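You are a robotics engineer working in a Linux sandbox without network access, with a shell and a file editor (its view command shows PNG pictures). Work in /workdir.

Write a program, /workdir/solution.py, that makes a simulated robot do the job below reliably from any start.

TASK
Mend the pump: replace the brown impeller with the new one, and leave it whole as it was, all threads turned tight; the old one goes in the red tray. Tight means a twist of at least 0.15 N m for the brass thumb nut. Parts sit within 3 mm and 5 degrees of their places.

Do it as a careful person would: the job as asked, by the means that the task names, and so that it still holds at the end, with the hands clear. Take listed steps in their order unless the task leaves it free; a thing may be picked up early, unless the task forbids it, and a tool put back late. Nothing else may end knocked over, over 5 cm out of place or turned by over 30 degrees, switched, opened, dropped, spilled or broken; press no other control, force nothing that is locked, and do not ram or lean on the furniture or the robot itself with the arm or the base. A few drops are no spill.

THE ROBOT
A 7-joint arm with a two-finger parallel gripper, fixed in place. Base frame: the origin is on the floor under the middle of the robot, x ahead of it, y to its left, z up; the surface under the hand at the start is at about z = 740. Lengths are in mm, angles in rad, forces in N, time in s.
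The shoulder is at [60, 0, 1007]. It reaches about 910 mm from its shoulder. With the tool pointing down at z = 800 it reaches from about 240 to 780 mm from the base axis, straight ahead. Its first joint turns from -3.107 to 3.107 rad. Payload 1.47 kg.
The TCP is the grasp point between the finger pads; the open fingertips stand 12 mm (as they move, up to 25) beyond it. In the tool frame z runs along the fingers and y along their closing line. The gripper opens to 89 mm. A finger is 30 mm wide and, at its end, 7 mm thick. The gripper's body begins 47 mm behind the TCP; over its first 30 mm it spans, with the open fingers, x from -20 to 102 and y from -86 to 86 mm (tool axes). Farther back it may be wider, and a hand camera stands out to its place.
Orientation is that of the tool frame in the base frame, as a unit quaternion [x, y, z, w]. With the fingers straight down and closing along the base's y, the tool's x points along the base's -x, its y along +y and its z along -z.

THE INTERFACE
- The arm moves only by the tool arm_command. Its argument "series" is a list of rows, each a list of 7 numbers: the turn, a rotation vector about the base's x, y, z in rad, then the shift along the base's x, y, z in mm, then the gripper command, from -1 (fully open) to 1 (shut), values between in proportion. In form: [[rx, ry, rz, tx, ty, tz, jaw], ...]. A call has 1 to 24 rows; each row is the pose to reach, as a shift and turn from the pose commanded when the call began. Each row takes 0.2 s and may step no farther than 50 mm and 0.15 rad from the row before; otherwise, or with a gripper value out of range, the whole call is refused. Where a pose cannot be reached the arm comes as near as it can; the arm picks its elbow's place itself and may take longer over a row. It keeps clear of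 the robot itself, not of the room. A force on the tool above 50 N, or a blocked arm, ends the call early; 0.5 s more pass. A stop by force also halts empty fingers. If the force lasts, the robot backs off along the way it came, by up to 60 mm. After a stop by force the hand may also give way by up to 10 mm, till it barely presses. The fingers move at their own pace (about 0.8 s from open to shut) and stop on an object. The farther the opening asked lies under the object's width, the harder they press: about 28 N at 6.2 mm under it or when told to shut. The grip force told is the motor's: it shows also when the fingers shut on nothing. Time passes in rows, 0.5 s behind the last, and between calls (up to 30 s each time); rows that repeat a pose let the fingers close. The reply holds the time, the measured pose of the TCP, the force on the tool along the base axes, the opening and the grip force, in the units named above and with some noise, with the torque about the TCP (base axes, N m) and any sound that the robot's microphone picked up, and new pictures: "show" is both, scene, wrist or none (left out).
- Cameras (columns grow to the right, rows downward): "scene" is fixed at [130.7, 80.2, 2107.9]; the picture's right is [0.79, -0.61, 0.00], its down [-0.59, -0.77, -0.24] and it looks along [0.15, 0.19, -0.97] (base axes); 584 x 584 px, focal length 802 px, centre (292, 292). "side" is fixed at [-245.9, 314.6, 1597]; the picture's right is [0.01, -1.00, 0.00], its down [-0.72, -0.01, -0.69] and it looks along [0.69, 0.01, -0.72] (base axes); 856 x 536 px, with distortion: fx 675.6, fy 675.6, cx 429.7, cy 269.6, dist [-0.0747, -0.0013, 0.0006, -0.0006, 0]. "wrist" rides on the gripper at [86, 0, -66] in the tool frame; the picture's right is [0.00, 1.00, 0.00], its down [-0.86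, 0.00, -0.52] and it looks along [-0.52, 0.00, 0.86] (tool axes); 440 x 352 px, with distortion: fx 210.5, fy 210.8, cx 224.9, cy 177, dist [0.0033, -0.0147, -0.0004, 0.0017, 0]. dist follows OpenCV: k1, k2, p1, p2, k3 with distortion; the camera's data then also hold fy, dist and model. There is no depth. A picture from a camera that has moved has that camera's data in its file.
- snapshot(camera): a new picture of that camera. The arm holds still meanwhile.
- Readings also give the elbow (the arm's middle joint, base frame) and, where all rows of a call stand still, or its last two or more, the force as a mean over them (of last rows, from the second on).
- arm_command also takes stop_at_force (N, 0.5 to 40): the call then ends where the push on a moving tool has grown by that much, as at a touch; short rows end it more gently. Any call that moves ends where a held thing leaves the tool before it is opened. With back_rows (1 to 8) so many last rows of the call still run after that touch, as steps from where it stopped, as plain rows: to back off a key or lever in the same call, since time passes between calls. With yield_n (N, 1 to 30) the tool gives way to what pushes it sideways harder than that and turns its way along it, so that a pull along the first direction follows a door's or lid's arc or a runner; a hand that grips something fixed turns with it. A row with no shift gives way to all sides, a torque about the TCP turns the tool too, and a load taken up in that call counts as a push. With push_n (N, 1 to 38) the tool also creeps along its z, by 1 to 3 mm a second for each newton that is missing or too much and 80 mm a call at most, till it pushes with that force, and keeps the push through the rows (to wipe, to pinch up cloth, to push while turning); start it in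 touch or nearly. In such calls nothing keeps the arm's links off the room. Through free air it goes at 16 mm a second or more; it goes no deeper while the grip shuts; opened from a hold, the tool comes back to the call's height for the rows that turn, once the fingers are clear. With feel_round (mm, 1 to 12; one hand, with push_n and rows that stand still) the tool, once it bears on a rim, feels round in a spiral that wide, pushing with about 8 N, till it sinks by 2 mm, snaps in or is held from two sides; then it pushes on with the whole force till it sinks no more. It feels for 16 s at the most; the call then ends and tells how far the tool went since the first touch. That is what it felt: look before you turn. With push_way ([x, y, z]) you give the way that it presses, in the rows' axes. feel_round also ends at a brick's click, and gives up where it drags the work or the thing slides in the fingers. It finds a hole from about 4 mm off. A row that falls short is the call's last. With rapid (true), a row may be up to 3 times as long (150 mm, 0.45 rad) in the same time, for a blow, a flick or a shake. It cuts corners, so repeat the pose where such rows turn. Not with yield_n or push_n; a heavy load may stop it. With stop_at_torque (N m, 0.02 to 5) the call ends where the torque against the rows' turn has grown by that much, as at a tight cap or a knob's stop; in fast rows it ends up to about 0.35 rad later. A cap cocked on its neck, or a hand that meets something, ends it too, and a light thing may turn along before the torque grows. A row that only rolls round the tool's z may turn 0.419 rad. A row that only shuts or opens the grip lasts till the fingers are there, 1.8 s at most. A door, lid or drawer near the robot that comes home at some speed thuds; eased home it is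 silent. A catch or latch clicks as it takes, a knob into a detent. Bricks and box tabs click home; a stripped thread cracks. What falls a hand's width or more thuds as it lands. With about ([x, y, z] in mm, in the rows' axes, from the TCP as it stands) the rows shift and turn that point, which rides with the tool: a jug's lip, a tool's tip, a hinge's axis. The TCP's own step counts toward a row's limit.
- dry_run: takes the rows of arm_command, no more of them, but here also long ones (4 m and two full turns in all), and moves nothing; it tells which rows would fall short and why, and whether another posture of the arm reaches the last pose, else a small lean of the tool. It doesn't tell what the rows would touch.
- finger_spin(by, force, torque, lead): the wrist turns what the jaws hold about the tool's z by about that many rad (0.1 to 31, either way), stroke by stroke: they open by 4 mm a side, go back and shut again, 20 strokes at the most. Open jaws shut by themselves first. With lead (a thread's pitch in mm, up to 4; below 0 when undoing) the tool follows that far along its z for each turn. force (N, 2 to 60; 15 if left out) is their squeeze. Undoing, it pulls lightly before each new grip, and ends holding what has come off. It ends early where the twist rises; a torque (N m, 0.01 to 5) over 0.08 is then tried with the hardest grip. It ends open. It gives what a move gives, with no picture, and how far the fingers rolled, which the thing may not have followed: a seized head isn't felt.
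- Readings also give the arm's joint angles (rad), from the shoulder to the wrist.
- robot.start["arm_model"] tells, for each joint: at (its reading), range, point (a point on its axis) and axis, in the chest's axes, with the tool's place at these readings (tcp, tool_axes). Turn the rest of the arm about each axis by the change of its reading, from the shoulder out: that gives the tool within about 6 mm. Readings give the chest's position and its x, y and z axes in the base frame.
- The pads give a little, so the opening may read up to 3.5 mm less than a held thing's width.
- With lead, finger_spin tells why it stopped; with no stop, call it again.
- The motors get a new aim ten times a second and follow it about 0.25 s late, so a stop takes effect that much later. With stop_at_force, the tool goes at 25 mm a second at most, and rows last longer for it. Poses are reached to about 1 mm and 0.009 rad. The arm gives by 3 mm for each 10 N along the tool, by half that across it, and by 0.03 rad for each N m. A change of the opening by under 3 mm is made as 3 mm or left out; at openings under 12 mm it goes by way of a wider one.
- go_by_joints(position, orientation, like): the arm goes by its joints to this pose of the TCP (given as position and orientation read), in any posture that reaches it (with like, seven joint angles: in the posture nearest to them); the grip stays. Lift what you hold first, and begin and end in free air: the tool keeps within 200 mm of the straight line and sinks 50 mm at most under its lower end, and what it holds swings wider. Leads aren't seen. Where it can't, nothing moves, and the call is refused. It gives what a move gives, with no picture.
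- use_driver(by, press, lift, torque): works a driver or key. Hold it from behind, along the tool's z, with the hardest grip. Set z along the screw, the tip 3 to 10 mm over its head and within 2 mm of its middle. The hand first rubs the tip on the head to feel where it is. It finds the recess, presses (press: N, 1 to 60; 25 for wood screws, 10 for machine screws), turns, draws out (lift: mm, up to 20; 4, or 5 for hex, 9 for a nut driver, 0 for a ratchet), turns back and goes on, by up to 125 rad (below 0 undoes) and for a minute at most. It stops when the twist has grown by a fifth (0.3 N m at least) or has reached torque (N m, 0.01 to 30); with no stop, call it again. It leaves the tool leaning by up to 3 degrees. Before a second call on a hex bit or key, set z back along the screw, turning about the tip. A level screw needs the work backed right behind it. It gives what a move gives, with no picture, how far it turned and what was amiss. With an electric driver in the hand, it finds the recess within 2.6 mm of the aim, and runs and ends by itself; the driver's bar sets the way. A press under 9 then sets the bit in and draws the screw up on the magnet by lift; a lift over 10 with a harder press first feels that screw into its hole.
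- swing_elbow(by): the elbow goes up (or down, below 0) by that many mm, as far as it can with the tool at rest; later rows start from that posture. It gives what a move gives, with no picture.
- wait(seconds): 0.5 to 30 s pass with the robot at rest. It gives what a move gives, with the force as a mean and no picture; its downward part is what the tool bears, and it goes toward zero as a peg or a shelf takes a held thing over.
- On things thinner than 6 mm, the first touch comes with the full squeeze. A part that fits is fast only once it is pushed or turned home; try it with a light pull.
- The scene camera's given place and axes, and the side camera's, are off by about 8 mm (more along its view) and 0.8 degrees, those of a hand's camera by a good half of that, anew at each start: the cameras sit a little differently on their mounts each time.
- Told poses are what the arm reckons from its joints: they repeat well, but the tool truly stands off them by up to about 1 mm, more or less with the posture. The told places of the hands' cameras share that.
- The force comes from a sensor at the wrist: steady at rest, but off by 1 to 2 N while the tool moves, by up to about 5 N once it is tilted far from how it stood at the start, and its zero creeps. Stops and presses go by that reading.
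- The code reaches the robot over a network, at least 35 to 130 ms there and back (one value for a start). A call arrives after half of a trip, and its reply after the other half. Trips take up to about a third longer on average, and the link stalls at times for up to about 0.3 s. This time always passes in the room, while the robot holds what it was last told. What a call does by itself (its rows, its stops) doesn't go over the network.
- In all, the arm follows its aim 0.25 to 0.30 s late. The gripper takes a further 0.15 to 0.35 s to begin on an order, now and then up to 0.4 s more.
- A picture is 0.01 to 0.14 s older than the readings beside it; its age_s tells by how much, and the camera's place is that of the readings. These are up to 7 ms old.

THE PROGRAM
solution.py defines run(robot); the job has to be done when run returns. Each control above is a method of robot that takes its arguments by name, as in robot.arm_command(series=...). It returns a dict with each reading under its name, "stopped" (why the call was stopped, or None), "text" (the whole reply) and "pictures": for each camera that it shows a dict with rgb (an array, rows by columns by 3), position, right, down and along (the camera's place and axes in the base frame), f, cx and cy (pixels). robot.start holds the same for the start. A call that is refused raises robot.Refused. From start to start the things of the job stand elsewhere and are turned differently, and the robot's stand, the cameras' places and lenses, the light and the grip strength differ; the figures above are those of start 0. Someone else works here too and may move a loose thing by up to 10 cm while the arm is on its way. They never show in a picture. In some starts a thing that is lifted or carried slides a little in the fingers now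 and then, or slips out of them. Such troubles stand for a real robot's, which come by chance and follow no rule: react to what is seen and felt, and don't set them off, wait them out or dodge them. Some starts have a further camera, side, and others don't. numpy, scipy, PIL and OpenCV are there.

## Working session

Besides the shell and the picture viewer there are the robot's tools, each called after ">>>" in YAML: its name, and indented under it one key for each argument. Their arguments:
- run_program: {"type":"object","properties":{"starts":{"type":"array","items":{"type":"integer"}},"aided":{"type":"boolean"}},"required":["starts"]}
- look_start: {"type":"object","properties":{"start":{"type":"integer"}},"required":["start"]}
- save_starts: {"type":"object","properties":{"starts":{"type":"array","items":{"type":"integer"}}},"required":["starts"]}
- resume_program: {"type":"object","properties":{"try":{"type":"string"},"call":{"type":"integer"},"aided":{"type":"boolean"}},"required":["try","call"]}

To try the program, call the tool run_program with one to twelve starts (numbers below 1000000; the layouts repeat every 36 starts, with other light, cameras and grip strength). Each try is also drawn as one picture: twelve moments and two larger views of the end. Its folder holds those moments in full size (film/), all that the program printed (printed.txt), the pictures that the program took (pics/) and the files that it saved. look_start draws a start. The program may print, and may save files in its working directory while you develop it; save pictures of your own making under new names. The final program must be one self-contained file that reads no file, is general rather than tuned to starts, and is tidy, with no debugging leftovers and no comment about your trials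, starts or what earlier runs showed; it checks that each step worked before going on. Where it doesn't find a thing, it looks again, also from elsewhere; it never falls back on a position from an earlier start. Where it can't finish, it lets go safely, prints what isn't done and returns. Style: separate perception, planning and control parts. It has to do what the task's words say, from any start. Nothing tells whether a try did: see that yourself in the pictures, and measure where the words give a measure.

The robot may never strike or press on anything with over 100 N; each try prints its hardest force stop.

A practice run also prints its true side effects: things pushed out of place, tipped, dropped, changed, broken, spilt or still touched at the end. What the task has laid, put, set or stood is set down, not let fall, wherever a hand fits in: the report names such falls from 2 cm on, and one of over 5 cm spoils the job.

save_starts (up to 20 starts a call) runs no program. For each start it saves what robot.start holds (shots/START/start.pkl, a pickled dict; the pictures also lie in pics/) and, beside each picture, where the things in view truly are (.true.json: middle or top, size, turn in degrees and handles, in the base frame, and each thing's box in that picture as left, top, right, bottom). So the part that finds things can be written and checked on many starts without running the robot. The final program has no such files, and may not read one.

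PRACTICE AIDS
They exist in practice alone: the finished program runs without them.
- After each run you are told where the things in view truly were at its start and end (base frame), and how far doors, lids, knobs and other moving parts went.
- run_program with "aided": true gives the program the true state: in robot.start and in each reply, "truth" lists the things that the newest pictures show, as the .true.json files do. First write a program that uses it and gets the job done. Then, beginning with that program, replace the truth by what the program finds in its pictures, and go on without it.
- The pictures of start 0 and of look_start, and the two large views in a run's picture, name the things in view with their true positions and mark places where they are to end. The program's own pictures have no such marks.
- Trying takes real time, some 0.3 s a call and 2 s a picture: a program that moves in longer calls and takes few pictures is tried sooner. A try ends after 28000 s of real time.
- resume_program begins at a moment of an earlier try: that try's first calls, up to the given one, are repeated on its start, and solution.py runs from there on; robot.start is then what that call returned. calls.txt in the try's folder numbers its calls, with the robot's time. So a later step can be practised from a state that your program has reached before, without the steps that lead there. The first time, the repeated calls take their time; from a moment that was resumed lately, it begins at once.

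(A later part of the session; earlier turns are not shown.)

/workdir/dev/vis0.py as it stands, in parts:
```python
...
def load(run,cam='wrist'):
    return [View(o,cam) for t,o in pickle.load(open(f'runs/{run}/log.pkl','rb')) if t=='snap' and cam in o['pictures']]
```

```bash
cd /workdir; ls; ls dev runs; cat dev/lib0.py; cat dev/vis0.py; cat dev/mont.py; cat dev/pr.sh
```

```text
dev
pics
runs
shots
solution.py
start0
tools_list.py
dev:
e1.py
e10.py
e11.py
e12.py
e2.py
e3.py
e4.py
e5.py
e6.py
e7.py
e8.py
e9.py
g1.py
g2.py
lib0.py
mont.py
pr.sh
v
vis0.py
x5.npy

runs:
003_start32
004_start5
005_start5
006_start5
007_start5
008_start5
009_start5
010_start5
011_start5
012_start5
013_start5
014_start5
015_start5
016_start14
016_start30
import numpy as np, pickle, os, time
from scipy.spatial.transform import Rotation as Rot
np.set_printoptions(precision=2, suppress=True, linewidth=200)

def down(phi, tilt=0.0):
    """tool x (camera side) at azimuth phi; tilt>0 leans the fingers toward tool x"""
    x=np.array([np.cos(phi),np.sin(phi),0]); z=np.array([0,0,-1.]); y=np.cross(z,x)
    return np.column_stack([x,y,z])@Rot.from_rotvec([0,tilt,0]).as_matrix()

class A:
    def __init__(s,robot):
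        s.r=robot; s.jaw=-1.0; s.log=[]; s.take(robot.start,'start'); s.cp=s.p.copy(); s.cR=s.R.copy()
        if robot.start['finger_force']>3: s.jaw=1.0
        else: s.jaw=s.jaw_for(robot.start['finger_gap'])
    def jaw_for(s,gap): return float(np.clip(1-2*gap/89.0,-1,1))
    def take(s,o,tag=''):
        s.o=o; s.p=np.array(o['position'],float); s.R=Rot.from_quat(o['orientation']).as_matrix()
        s.log.append((tag,o)); return o
    def say(s,tag):
        o=s.o
        print(f"{tag}: t={o['clock']:.1f} p={s.p} phi={np.degrees(np.arctan2(s.R[1,0],s.R[0,0])):.1f} z={s.R[:2,2]*1000} F={o['ft_force']} T={o['wrist_torque']} gap={o['finger_gap']} ff={o['finger_force']} q={o['joint angles']} stop={o['stopped']}")
        extra=[l for l in o['text'].split('\n') if not l.startswith(('clock','position','orientation','ft_force','wrist_torque','finger_','joint','elbow','chest'))]
        if extra: print('     ',' | '.join(extra)[:600])
    def sync(s): s.cp=s.p.copy(); s.cR=s.R.copy()
    def go(s,p=None,R=None,gap=None,step=40,astep=0.14,hold=0,tag='go',**kw):
        p=s.cp if p is None else np.array(p,float); R=s.cR if R is None else R
        if gap is not None: s.jaw=s.jaw_for(gap)
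        while True:
            d=p-s.cp; w=Rot.from_matrix(R@s.cR.T).as_rotvec()
            n=int(max(1,np.ceil(np.linalg.norm(d)/step),np.ceil(np.linalg.norm(w)/astep)))
            m=min(n,24-hold)
            rows=[[*(w*k/n),*(d*k/n),s.jaw] for k in range(1,m+1)]
            if m==n: rows+=[rows[-1]]*hold
            rows=[[float(x) for x in r] for r in rows]
            o=s.take(s.r.arm_command(series=rows,**kw),tag)
            s.cp=s.cp+d*m/n; s.cR=Rot.from_rotvec(w*m/n).as_matrix()@s.cR
            if o['stopped'] or 'push_n' in kw or 'yield_n' in kw: s.sync(); break
            if m==n: break
        s.say(tag); return o
    def snap(s,cam='wrist',tag='snap'):
        o=s.r.snapshot(camera=cam); o={**s.o,**o}; s.log.append((tag,o)); return o
    def call(s,name,**kw):
        o=s.take(getattr(s.r,name)(**kw),name); s.say(name); return o
    def save(s,name='log.pkl'): pickle.dump(s.log,open(name,'wb'))
def things(o):
    t=o.get('truth') or []
    if isinstance(t,dict): t=t.get('things',t)
    d={}
    for x in t: d.setdefault(x['name'],[]).append(np.array(x.get('centre',x.get('top')),float))
    return d
D=np.radians
def roll(a,ang,dz=0,step=0.4,tag='roll',**kw):
    """ang>0: counter-clockwise from above"""
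    n=int(np.ceil(abs(ang)/step)); z=-a.cR[:,2]
    rows=[[*(z*ang*k/n),0,0,dz*k/n,a.jaw] for k in range(1,n+1)]
    o=a.take(a.r.arm_command(series=[[float(x) for x in r] for r in rows],**kw),tag)
    a.cp=a.cp+[0,0,dz]; a.cR=Rot.from_rotvec(z*ang).as_matrix()@a.cR
    if o['stopped']: a.sync()
    a.say(tag); return o
def grip(a,gap,tag='grip'):
    a.jaw=a.jaw_for(gap); o=a.take(a.r.arm_command(series=[[0,0,0,0,0,0,a.jaw]]),tag); a.say(tag); return o
def byj(a,p,R,like=None):
    kw={} if like is None else {'like':[float(x) for x in like]}
    a.call('go_by_joints',position=[float(x) for x in p],orientation=[float(x) for x in Rot.from_matrix(R).as_quat()],**kw); a.cp=np.array(p,float); a.cR=R
c=np.array([322.4,464.0]); U=np.array([1,-1])/2**.5; V=np.array([1,1])/2**.5
P=lambda u,v,z: np.array([*(c+u*U+v*V),z])
def fine(a,p,R=None,tol=0.25):
    """reach p by correcting the command until the reading agrees"""
    p=np.array(p,float); a.go(p,R,step=25,tag='go')
    for k in range(3):
        e=p-a.p
        if np.abs(e[:2]).max()<tol: break
        a.go(a.cp+e,tag='fine')
def still(a,n,tag='still',**kw):
    o=a.take(a.r.arm_command(series=[[0,0,0,0,0,0,a.jaw]]*n,**kw),tag); a.sync(); a.say(tag); return o
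import numpy as np, cv2, pickle, sys
from scipy.spatial.transform import Rotation as Rot
from scipy.optimize import least_squares
from scipy.ndimage import map_coordinates
np.set_printoptions(precision=2, suppress=True, linewidth=200)
class View:
    def __init__(s,o,cam='wrist'):
        p=o['pictures'][cam]; s.rgb=p['rgb']; s.im=cv2.GaussianBlur(p['rgb'].astype(np.float32),(0,0),0.6)
        s.pos=np.array(p['position'],float); M=np.column_stack([p['right'],p['down'],p['along']]); u,_,vt=np.linalg.svd(M); s.R=u@vt
        s.f=np.array([p['f'],p.get('fy',p['f'])]); s.c=np.array([p['cx'],p['cy']]); s.d=np.array(p.get('dist',[0]*5),float)
        s.tcp=np.array(o['position'],float); s.Rt=Rot.from_quat(o['orientation']).as_matrix(); s.gap=o['finger_gap']
    def proj(s,X,cal):
        R=s.R@Rot.from_rotvec(cal[3:6]).as_matrix(); pos=s.pos+s.R@cal[:3]
        Y=(X-pos)@R; x=Y[:,:2]/Y[:,2:]; r2=(x**2).sum(1,keepdims=True); k1,k2,p1,p2,k3=s.d
        xd=x*(1+k1*r2+k2*r2**2+k3*r2**3)
        xd=xd+np.column_stack([2*p1*x[:,0]*x[:,1]+p2*(r2[:,0]+2*x[:,0]**2),p1*(r2[:,0]+2*x[:,1]**2)+2*p2*x[:,0]*x[:,1]])
        f=s.f*(1+cal[6]) if len(cal)>6 else s.f
        return xd*f+s.c
def circ(x,y,z,r,n=48,a0=0,a1=2*np.pi):
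    a=a0+(a1-a0)*(np.arange(n)+.5)/n
    return np.column_stack([x+r*np.cos(a),y+r*np.sin(a),z+0*a,-np.sin(a),np.cos(a),0*a])
def seg(p,q,n=12):
    p=np.array(p,float);q=np.array(q,float);t=(np.arange(n)[:,None]+.5)/n; d=(q-p)/np.linalg.norm(q-p)
    return np.hstack([p+t*(q-p),np.tile(d,(n,1))])
def place(M,x,y,yaw,z=0):
    R=Rot.from_rotvec([0,0,yaw]).as_matrix(); return np.hstack([M[:,:3]@R.T+[x,y,z],M[:,3:]@R.T])
def measure(v,M,cal,rng):
    p=v.proj(M[:,:3],cal); t=v.proj(M[:,:3]+M[:,3:]*.5,cal)-p; t/=np.linalg.norm(t,axis=1,keepdims=True); n=np.column_stack([-t[:,1],t[:,0]])
    s=np.arange(-rng-.5,rng+.51,.25); q=p[:,None]+s[None,:,None]*n[:,None]
    prof=np.stack([map_coordinates(v.im[...,c],[q[...,1],q[...,0]],order=3,mode='nearest') for c in range(3)],-1)
    g=np.linalg.norm(prof[:,4:]-prof[:,:-4],axis=2); ss=s[2:-2]
    pk=(g[:,1:-1]>=g[:,:-2])&(g[:,1:-1]>=g[:,2:]); sc=g[:,1:-1]*pk*np.exp(-.5*(ss[1:-1]/rng)**2)
    k=sc.argmax(1)+1; i=np.arange(len(k)); a,b,c=g[i,k-1],g[i,k],g[i,k+1]
    off=ss[k]+.25*.5*(a-c)/np.minimum(a-2*b+c,-1e-6)
    h,w=v.im.shape[:2]; ok=(sc.max(1)>5)&(p[:,0]>3)&(p[:,0]<w-4)&(p[:,1]>3)&(p[:,1]<h-4)
    return p+off[:,None]*n,n,ok
def fit(views,model,x0,rngs=(8,5,3,2,1.5,1.5),prior=None):
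    """model(x,i)->(M,cal)"""
    x=np.array(x0,float)
    for r in rngs:
        ms=[measure(v,*model(x,i),r) for i,v in enumerate(views)]
        def res(x):
            out=[]
            for i,(v,(q,n,ok)) in enumerate(zip(views,ms)):
                M,cal=model(x,i); out.append((((v.proj(M[:,:3],cal)-q)*n).sum(1))[ok])
            if prior: out.append(prior(x))
            return np.concatenate(out)
        s=least_squares(res,x,loss='cauchy',f_scale=r/5,x_scale='jac',max_nfev=15); x=s.x
    return x,np.median(np.abs(s.fun))
def draw(v,M,cal,sc=3,box=None):
    im=cv2.resize(v.rgb[...,::-1],None,fx=sc,fy=sc,interpolation=cv2.INTER_CUBIC)
    for p in v.proj(M[:,:3],cal): 
        if np.abs(p).max()<5000: cv2.circle(im,(int((p[0]+.5)*sc*16-8),int((p[1]+.5)*sc*16-8)),16,(0,0,255),-1,cv2.LINE_AA,4)
    return im if box is None else im[box[1]*sc:box[3]*sc,box[0]*sc:box[2]*sc]
def load(run,cam='wrist'):
    return [View(o,cam) for t,o in pickle.load(open(f'runs/{run}/log.pkl','rb')) if t=='snap' and cam in o['pictures']]
import sys, cv2, numpy as np
def mont(files, cols, scale, out, labels=None):
    ims=[cv2.imread(f) if isinstance(f,str) else f for f in files]
    ims=[cv2.resize(i,None,fx=scale,fy=scale,interpolation=cv2.INTER_AREA if scale<1 else cv2.INTER_CUBIC) for i in ims]
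    h=max(i.shape[0] for i in ims); w=max(i.shape[1] for i in ims)
    rows=(len(ims)+cols-1)//cols
    M=np.zeros((rows*h,cols*w,3),np.uint8)
    for k,i in enumerate(ims):
        r,c=divmod(k,cols); M[r*h:r*h+i.shape[0],c*w:c*w+i.shape[1]]=i
        if labels: cv2.putText(M,str(labels[k]),(c*w+3,r*h+16),0,0.55,(0,0,0),3);cv2.putText(M,str(labels[k]),(c*w+3,r*h+16),0,0.55,(0,255,255),1)
    cv2.imwrite(out,M)
if __name__=='__main__':
    out=sys.argv[1]; cols=int(sys.argv[2]); scale=float(sys.argv[3]); fs=sys.argv[4:]
    mont(fs,cols,scale,out,[f.split('/')[-1][:-4] for f in fs])
#!/bin/bash
d=${1:-$(ls -d runs/* | tail -1)}; echo $d; grep -v "^  *mean force: [^|]*$" $d/printed.txt | grep -v "^ *stopped in row" | sed 's/ q=\[[^]]*\]//; s/stop=None//; s/: the force on the tool changed.*/ FORCE/' | cut -c1-190
```

View /workdir/start0/pics/000_scene.png

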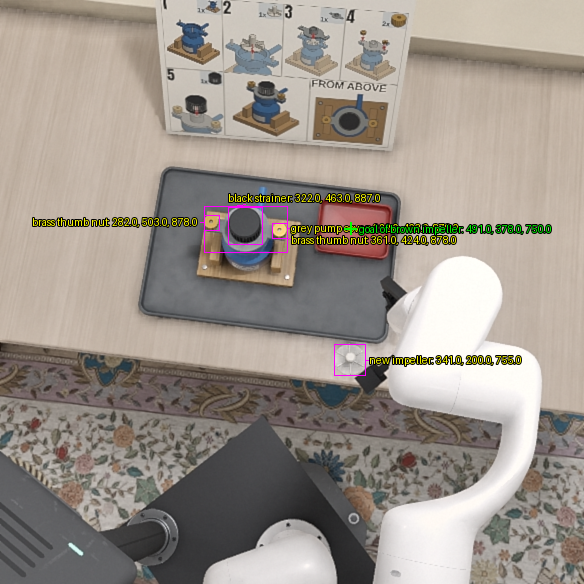

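View /workdir/start0/pics/000_wrist.png

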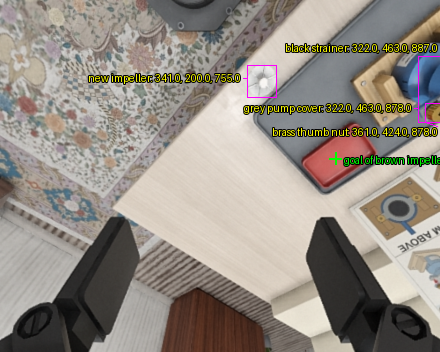

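View /workdir/start0/pics/000_side.png

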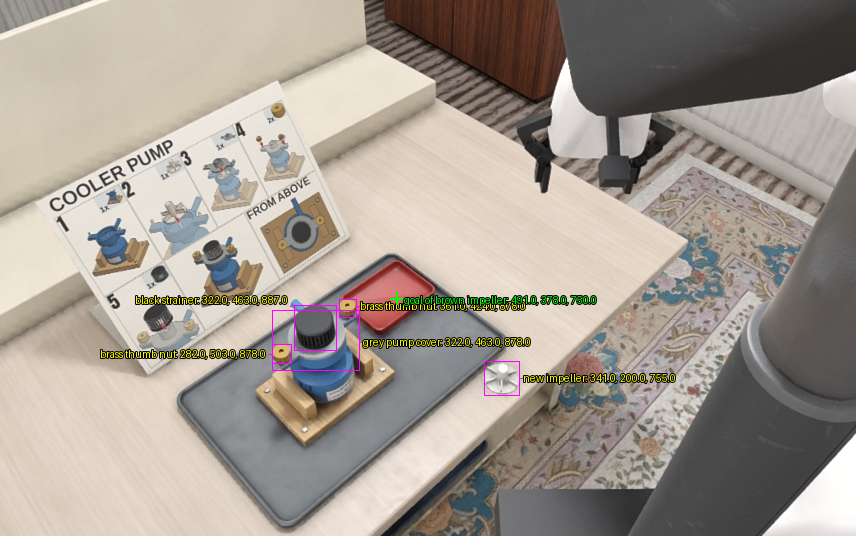

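```bash
cd /workdir; cat dev/e12.py; cat dev/g1.py; cat dev/g2.py; ls runs/016_start14/pics runs/016_start30/pics runs/010_start5/pics runs/011_start5/pics; cat tools_list.py | head -30
```

```text
def run(robot):
    a=A(robot)
    T=things(robot.start); cc=T['grey pump cover'][0]; c[:]=cc[:2]
    a.go(P(0,-150,1000),down(D(45)))
    for z in (790,900,915,950):
        rows=[[0,0,0,*(np.array([60+r*np.cos(1.1),r*np.sin(1.1),z])-a.cp),-1] for r in range(670,740,4)]
        o=robot.dry_run(series=[[float(x) for x in r] for r in rows]); print(z,o['text'][:700])
    # pictures of the hand from the side camera
    for g,phi in ((89,45),(89,135),(23,135),(23,45),(52,135)):
        a.go(P(200,-100,850),down(D(phi)),gap=g,hold=4); a.snap('side'); a.snap('scene')
    a.go(P(200,-100,950),gap=89)
    for phi in (135,45,-45,-100):
        e=np.array([np.cos(D(phi)),np.sin(D(phi)),0])
        a.go(P(0,-15,950),down(D(phi))); a.snap()
    a.save()
from vis0 import *; from mont import mont
vs=load('011_start5')[2:15]
G=dict(ro=39,ri=31,ez=-2,eu=67,ev=11,su=56,sz=16,sr=2.7,hz=2,hr=2.5,bu=84,bv=59,bz=-106,cu=73,cv=48,cz=-104,cr=4)
K=list(G)
def pump(g):
    L=[circ(0,0,0,g['ro'],60),circ(0,0,0,g['ri'],60),circ(0,0,g['hz'],g['hr'],10)]
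    for s in(-1,1):
        L+=[circ(s*g['su'],0,g['sz'],g['sr'],10),seg([s*g['eu'],-8,g['ez']],[s*g['eu'],8,g['ez']],6)]
        for t in(-1,1):
            L+=[seg([s*43,t*g['ev'],g['ez']],[s*64,t*g['ev'],g['ez']],6),circ(s*g['cu'],t*g['cv'],g['cz'],g['cr'],10)]
        L+=[seg([s*g['bu'],-55,g['bz']],[s*g['bu'],55,g['bz']],20),seg([-80,s*g['bv'],g['bz']],[80,s*g['bv'],g['bz']],26)]
    return np.vstack(L)
if __name__=='__main__':
    m0=lambda x,i:(place(pump(G)[:120],x[6],x[7],x[8],866),x[:6])
    x,e=fit(vs,m0,[0]*6+[324.6,465.6,-np.pi/4],rngs=(12,8,5,3,2),prior=lambda x:np.r_[x[:3]/5,x[3:6]/.01,(x[8]+np.pi/4)*100]); print(x,e)
    m=lambda x,i:(place(pump(dict(zip(K,x[9:]))),x[6],x[7],x[8],866),x[:6])
    x,e=fit(vs,m,np.r_[x,list(G.values())],rngs=(5,4,3,2,2,1.5,1.5)); print(x[:3],np.degrees(x[3:6]),x[6:8],np.degrees(x[8]),e); print(dict(zip(K,x[9:].round(2).tolist())))
    np.save('dev/x5.npy',x)
    mont([draw(vs[i],*m(x,i),3,(70,0,390,280)) for i in (1,4,5,12)],2,1,'dev/v/a.png')
from vis0 import *; from mont import mont
x5=np.load('dev/x5.npy'); cal=x5[:6]
vs=load('011_start5')[15:]
m=lambda x,i:(np.vstack([circ(x[0],x[1],x[2],x[3],48),circ(x[0],x[1],x[4],x[5],20)]),cal)
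x,e=fit(vs,m,[390,263,749,27,777,6.5],rngs=(3,2,2,1.5)); print('imp',x,e)
ims=[draw(v,*m(x,0),4,(int(p[0])-50,int(p[1])-50,int(p[0])+50,int(p[1])+50)) for v in vs for p in v.proj(np.array([[390,263,760]]),cal)]
vs=load('005_start5')[:7]
def m(x,i):
    L=[circ(0,0,x[3],x[4],48),circ(0,0,x[5],x[6],48)]
    for s in(-1,1): L+=[circ(s*x[7],0,x[8],x[9],24),circ(s*x[7],0,x[8],x[10],10)]
    return place(np.vstack(L),*x[:3]),cal
x,e=fit(vs,m,[322,463,-np.pi/4,903,25,871,39,56,886,11.3,3],rngs=(3,2,2,1.5)); print('whole',x,e)
ims+=[draw(v,*m(x,0),2,(125,70,325,270)) for v in vs[1:5]]
vs=load('010_start5')[:3]
def m(x,i):
    L=[circ(0,0,x[3],x[4],48),circ(0,0,x[3],x[5],48),circ(0,0,x[6],x[7],48)]
    for s in(-1,1):
        L+=[seg([s*x[8],-8,x[6]],[s*x[8],8,x[6]],6)]+[seg([s*43,t*x[9],x[6]],[s*64,t*x[9],x[6]],6) for t in (-1,1)]
    return place(np.vstack(L),*x[:3]),cal
x,e=fit(vs,m,[323,464,-np.pi/4,890,16,12,871,39,67,11],rngs=(3,2,2,1.5)); print('cover',x,e)
ims+=[draw(v,*m(x,0),2,(125,70,325,270)) for v in vs]
vs=load('010_start5')[3:6]
for v in vs:
    def m(x,i):
        L=[circ(0,0,19,16.3,48),circ(0,0,19,12,48),circ(0,0,0,39,48)]
        for s in(-1,1):
            L+=[circ(s*56,0,0,x[4],12),seg([s*67,-8,0],[s*67,8,0],6)]+[seg([s*43,t*11,0],[s*64,t*11,0],6) for t in (-1,1)]
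        M=place(np.vstack(L),x[0],x[1],x[2]+np.arctan2(v.Rt[1,0],v.Rt[0,0]),x[3]); M[:,:3]+=v.tcp
        return M,cal
    x,e=fit([v],m,[1,1,-np.pi/2,-28.5,3.5],rngs=(4,3,2,2,1.5)); print('held',x,e)
ims+=[draw(v,*m(x,0),2,(125,120,325,320))]
mont(ims,4,1,'dev/v/a.png')
runs/010_start5/pics:
132_wrist.json
132_wrist.png
134_wrist.json
134_wrist.png
136_wrist.json
136_wrist.png
144_wrist.json
144_wrist.png
146_wrist.json
146_wrist.png
147_side.json
147_side.png
150_wrist.json
150_wrist.png
152_wrist.json
152_wrist.png
155_wrist.json
155_wrist.png
158_wrist.json
158_wrist.png
160_wrist.json
160_wrist.png
163_wrist.json
163_wrist.png
166_wrist.json
166_wrist.png
176_wrist.json
176_wrist.png
178_wrist.json
178_wrist.png
179_side.json
179_side.png

runs/011_start5/pics:
182_wrist.json
182_wrist.png
186_wrist.json
186_wrist.png
189_wrist.json
189_wrist.png
191_wrist.json
191_wrist.png
194_wrist.json
194_wrist.png
197_wrist.json
197_wrist.png
200_wrist.json
200_wrist.png
202_wrist.json
202_wrist.png
205_wrist.json
205_wrist.png
207_wrist.json
207_wrist.png
210_wrist.json
210_wrist.png
212_wrist.json
212_wrist.png
215_wrist.json
215_wrist.png
217_wrist.json
217_wrist.png
222_wrist.json
222_wrist.png
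226_wrist.json
226_wrist.png
228_wrist.json
228_wrist.png
230_wrist.json
230_wrist.png
232_wrist.json
232_wrist.png

runs/016_start14/pics:
000_scene.json
000_scene.png
000_side.json
000_side.png
000_wrist.json
000_wrist.png
008_side.json
008_side.png
009_scene.json
009_scene.png
011_side.json
011_side.png
012_scene.json
012_scene.png
014_side.json
014_side.png
015_scene.json
015_scene.png
017_side.json
017_side.png
018_scene.json
018_scene.png
020_side.json
020_side.png
021_scene.json
021_scene.png
024_wrist.json
024_wrist.png
027_wrist.json
027_wrist.png
029_wrist.json
029_wrist.png
032_wrist.json
032_wrist.png

runs/016_start30/pics:
000_scene.json
000_scene.png
000_side.json
000_side.png
000_wrist.json
000_wrist.png
008_side.json
008_side.png
009_scene.json
009_scene.png
011_side.json
011_side.png
012_scene.json
012_scene.png
014_side.json
014_side.png
015_scene.json
015_scene.png
017_side.json
017_side.png
018_scene.json
018_scene.png
020_side.json
020_side.png
021_scene.json
021_scene.png
024_wrist.json
024_wrist.png
027_wrist.json
027_wrist.png
029_wrist.json
029_wrist.png
032_wrist.json
032_wrist.png
import pickle, json, glob, numpy as np
for s in range(40):
    try: st=pickle.load(open(f'shots/{s}/start.pkl','rb'))
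    except Exception as e: continue
    t=json.load(open(f'shots/{s}/pics/000_scene.true.json'))['things']
    print(s, list(st['pictures']), np.round(st['position']), st['orientation'], st['chest_position'] if 'chest_position' in st else '')
    for x in t: print('    ',x['name'],x.get('centre',x.get('top')),x['size'],x['yaw'],x.get('foot_top_z'))
st=pickle.load(open(f'shots/0/start.pkl','rb'))
for k,v in st.items():
    if k!='pictures': print(k,':',v)
print({k:(v if k!='rgb' else v.shape) for k,v in st['pictures']['wrist'].items()})
```

```bash
cd /workdir; python3 dev/mont.py dev/v/m1.png 3 1.0 $(ls runs/016_start14/pics/*wrist.png | tail -4) $(ls runs/016_start30/pics/*wrist.png | tail -4); python3 - <<'E'
import pickle
o=pickle.load(open('shots/0/start.pkl','rb'))
print(o.keys()); print(o['arm_model']); print({k:(v if k!='rgb' else v.shape) for k,v in o['pictures']['wrist'].items()}); print({k:(v if k!='rgb' else v.shape) for k,v in o['pictures']['scene'].items()})
E
cat shots/0/pics/000_scene.true.json
```

```text
dict_keys(['stopped', 'text', 'clock', 'position', 'orientation', 'ft_force', 'wrist_torque', 'finger_gap', 'finger_force', 'joint angles', 'elbow', 'chest position', 'chest axes', 'pictures', 'arm_model'])
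{'at': [1.22435, -0.59795, -0.56898, 2.07363, -0.30823, 1.58703, -2.4089], 'range': [[-3.05433, 3.05433], [-2.02458, 2.05949], [-3.05433, 3.05433], [-0.05236, 3.15905], [-3.05433, 3.05433], [-1.65806, 3.10669], [-3.05433, 3.05433]], 'point': [[60.0, 0.0, 0.0], [60.0, 0.0, 0.0], [4.0, -155.2, 242.2], [43.0, -130.4, 267.1], [312.4, 80.3, 346.8], [312.4, 80.3, 346.8], [369.0, 131.2, 249.9]], 'axis': [[0.0, 0.0, 1.0], [-0.9406, 0.3396, 0.0], [-0.1912, -0.5295, 0.8265], [-0.6412, 0.7049, 0.3033], [0.7433, 0.6687, 0.0173], [-0.6688, 0.7435, 0.0], [0.0009, 0.0007, -1.0]], 'slides': [False, False, False, False, False, False, False], 'tcp': [369.1, 131.3, 100.1], 'tool_axes': [[-1.0, 0.0001, -0.0009], [0.0001, 1.0, 0.0007], [0.0009, 0.0007, -1.0]]}
{'position': array([ 283. ,  130.7, 1174.2]), 'right': array([3.0e-04, 1.0e+00, 1.8e-03]), 'down': array([ 0.8554, -0.0012,  0.518 ]), 'along': array([ 0.518 ,  0.0014, -0.8554]), 'f': 210.5, 'cx': 224.9, 'cy': 177.0, 'fy': 210.8, 'dist': array([ 0.0033, -0.0147, -0.0004,  0.0017,  0.    ]), 'model': 'radial', 'age_s': 0.014, 'rgb': (352, 440, 3)}
{'position': array([ 130.7,   80.2, 2107.9]), 'right': array([ 0.7929, -0.6093,  0.    ]), 'down': array([-0.5911, -0.7693, -0.2425]), 'along': array([ 0.1478,  0.1923, -0.9701]), 'f': 802.3, 'cx': 292.0, 'cy': 292.0, 'age_s': 0.021, 'rgb': (584, 584, 3)}
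{"time_s": 0.0, "things": [{"name": "grey pump cover", "centre": [322.0, 463.0, 878.0], "size": [134.0, 78.0, 24.0], "yaw": -45.0, "tilt": 0, "foot_top_z": [866.0, 890.0], "box": [204, 206, 287, 252]}, {"name": "new impeller", "centre": [341.0, 200.0, 755.0], "size": [54.0, 54.0, 31.0], "yaw": -6.0, "tilt": 0, "foot_top_z": [740.0, 771.0], "box": [334, 344, 365, 375]}, {"name": "brass thumb nut", "centre": [282.0, 503.0, 878.0], "size": [23.0, 23.0, 15.0], "yaw": -45.0, "tilt": 0, "foot_top_z": [871.0, 886.0], "box": [204, 215, 219, 230]}, {"name": "brass thumb nut", "centre": [361.0, 424.0, 878.0], "size": [23.0, 23.0, 15.0], "yaw": -45.0, "tilt": 0, "foot_top_z": [871.0, 886.0], "box": [272, 223, 287, 238]}, {"name": "black strainer", "centre": [322.0, 463.0, 887.0], "size": [52.0, 52.0, 32.0], "yaw": -45.0, "tilt": 0, "foot_top_z": [871.0, 903.0], "box": [228, 207, 262, 244]}, {"name": "pump scrap", "top": [491.0, 378.0, 750.0], "size": [124.0, 94.0], "yaw": -45.0}]}
```

View /workdir/dev/v/m1.png

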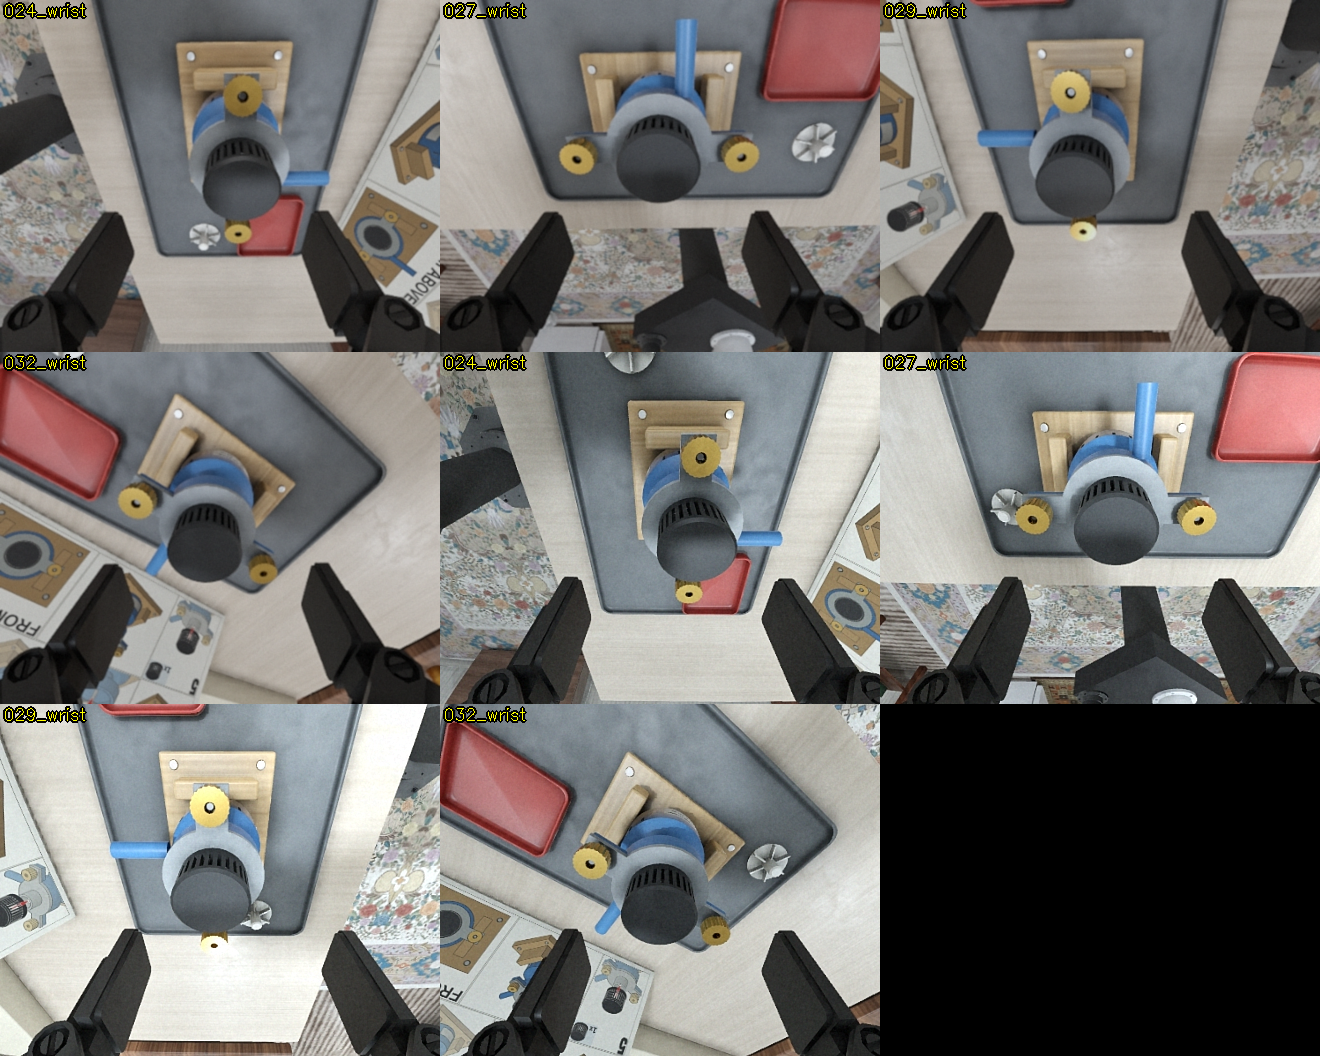

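```bash
cd /workdir; python3 dev/mont.py dev/v/m2.png 4 0.9 runs/010_start5/pics/*wrist.png; python3 dev/mont.py dev/v/m3.png 5 0.8 runs/011_start5/pics/*wrist.png; python3 dev/mont.py dev/v/m4.png 2 0.9 runs/016_start30/pics/0{08,11,14,17}_side.png
```

```text
(no output)
```

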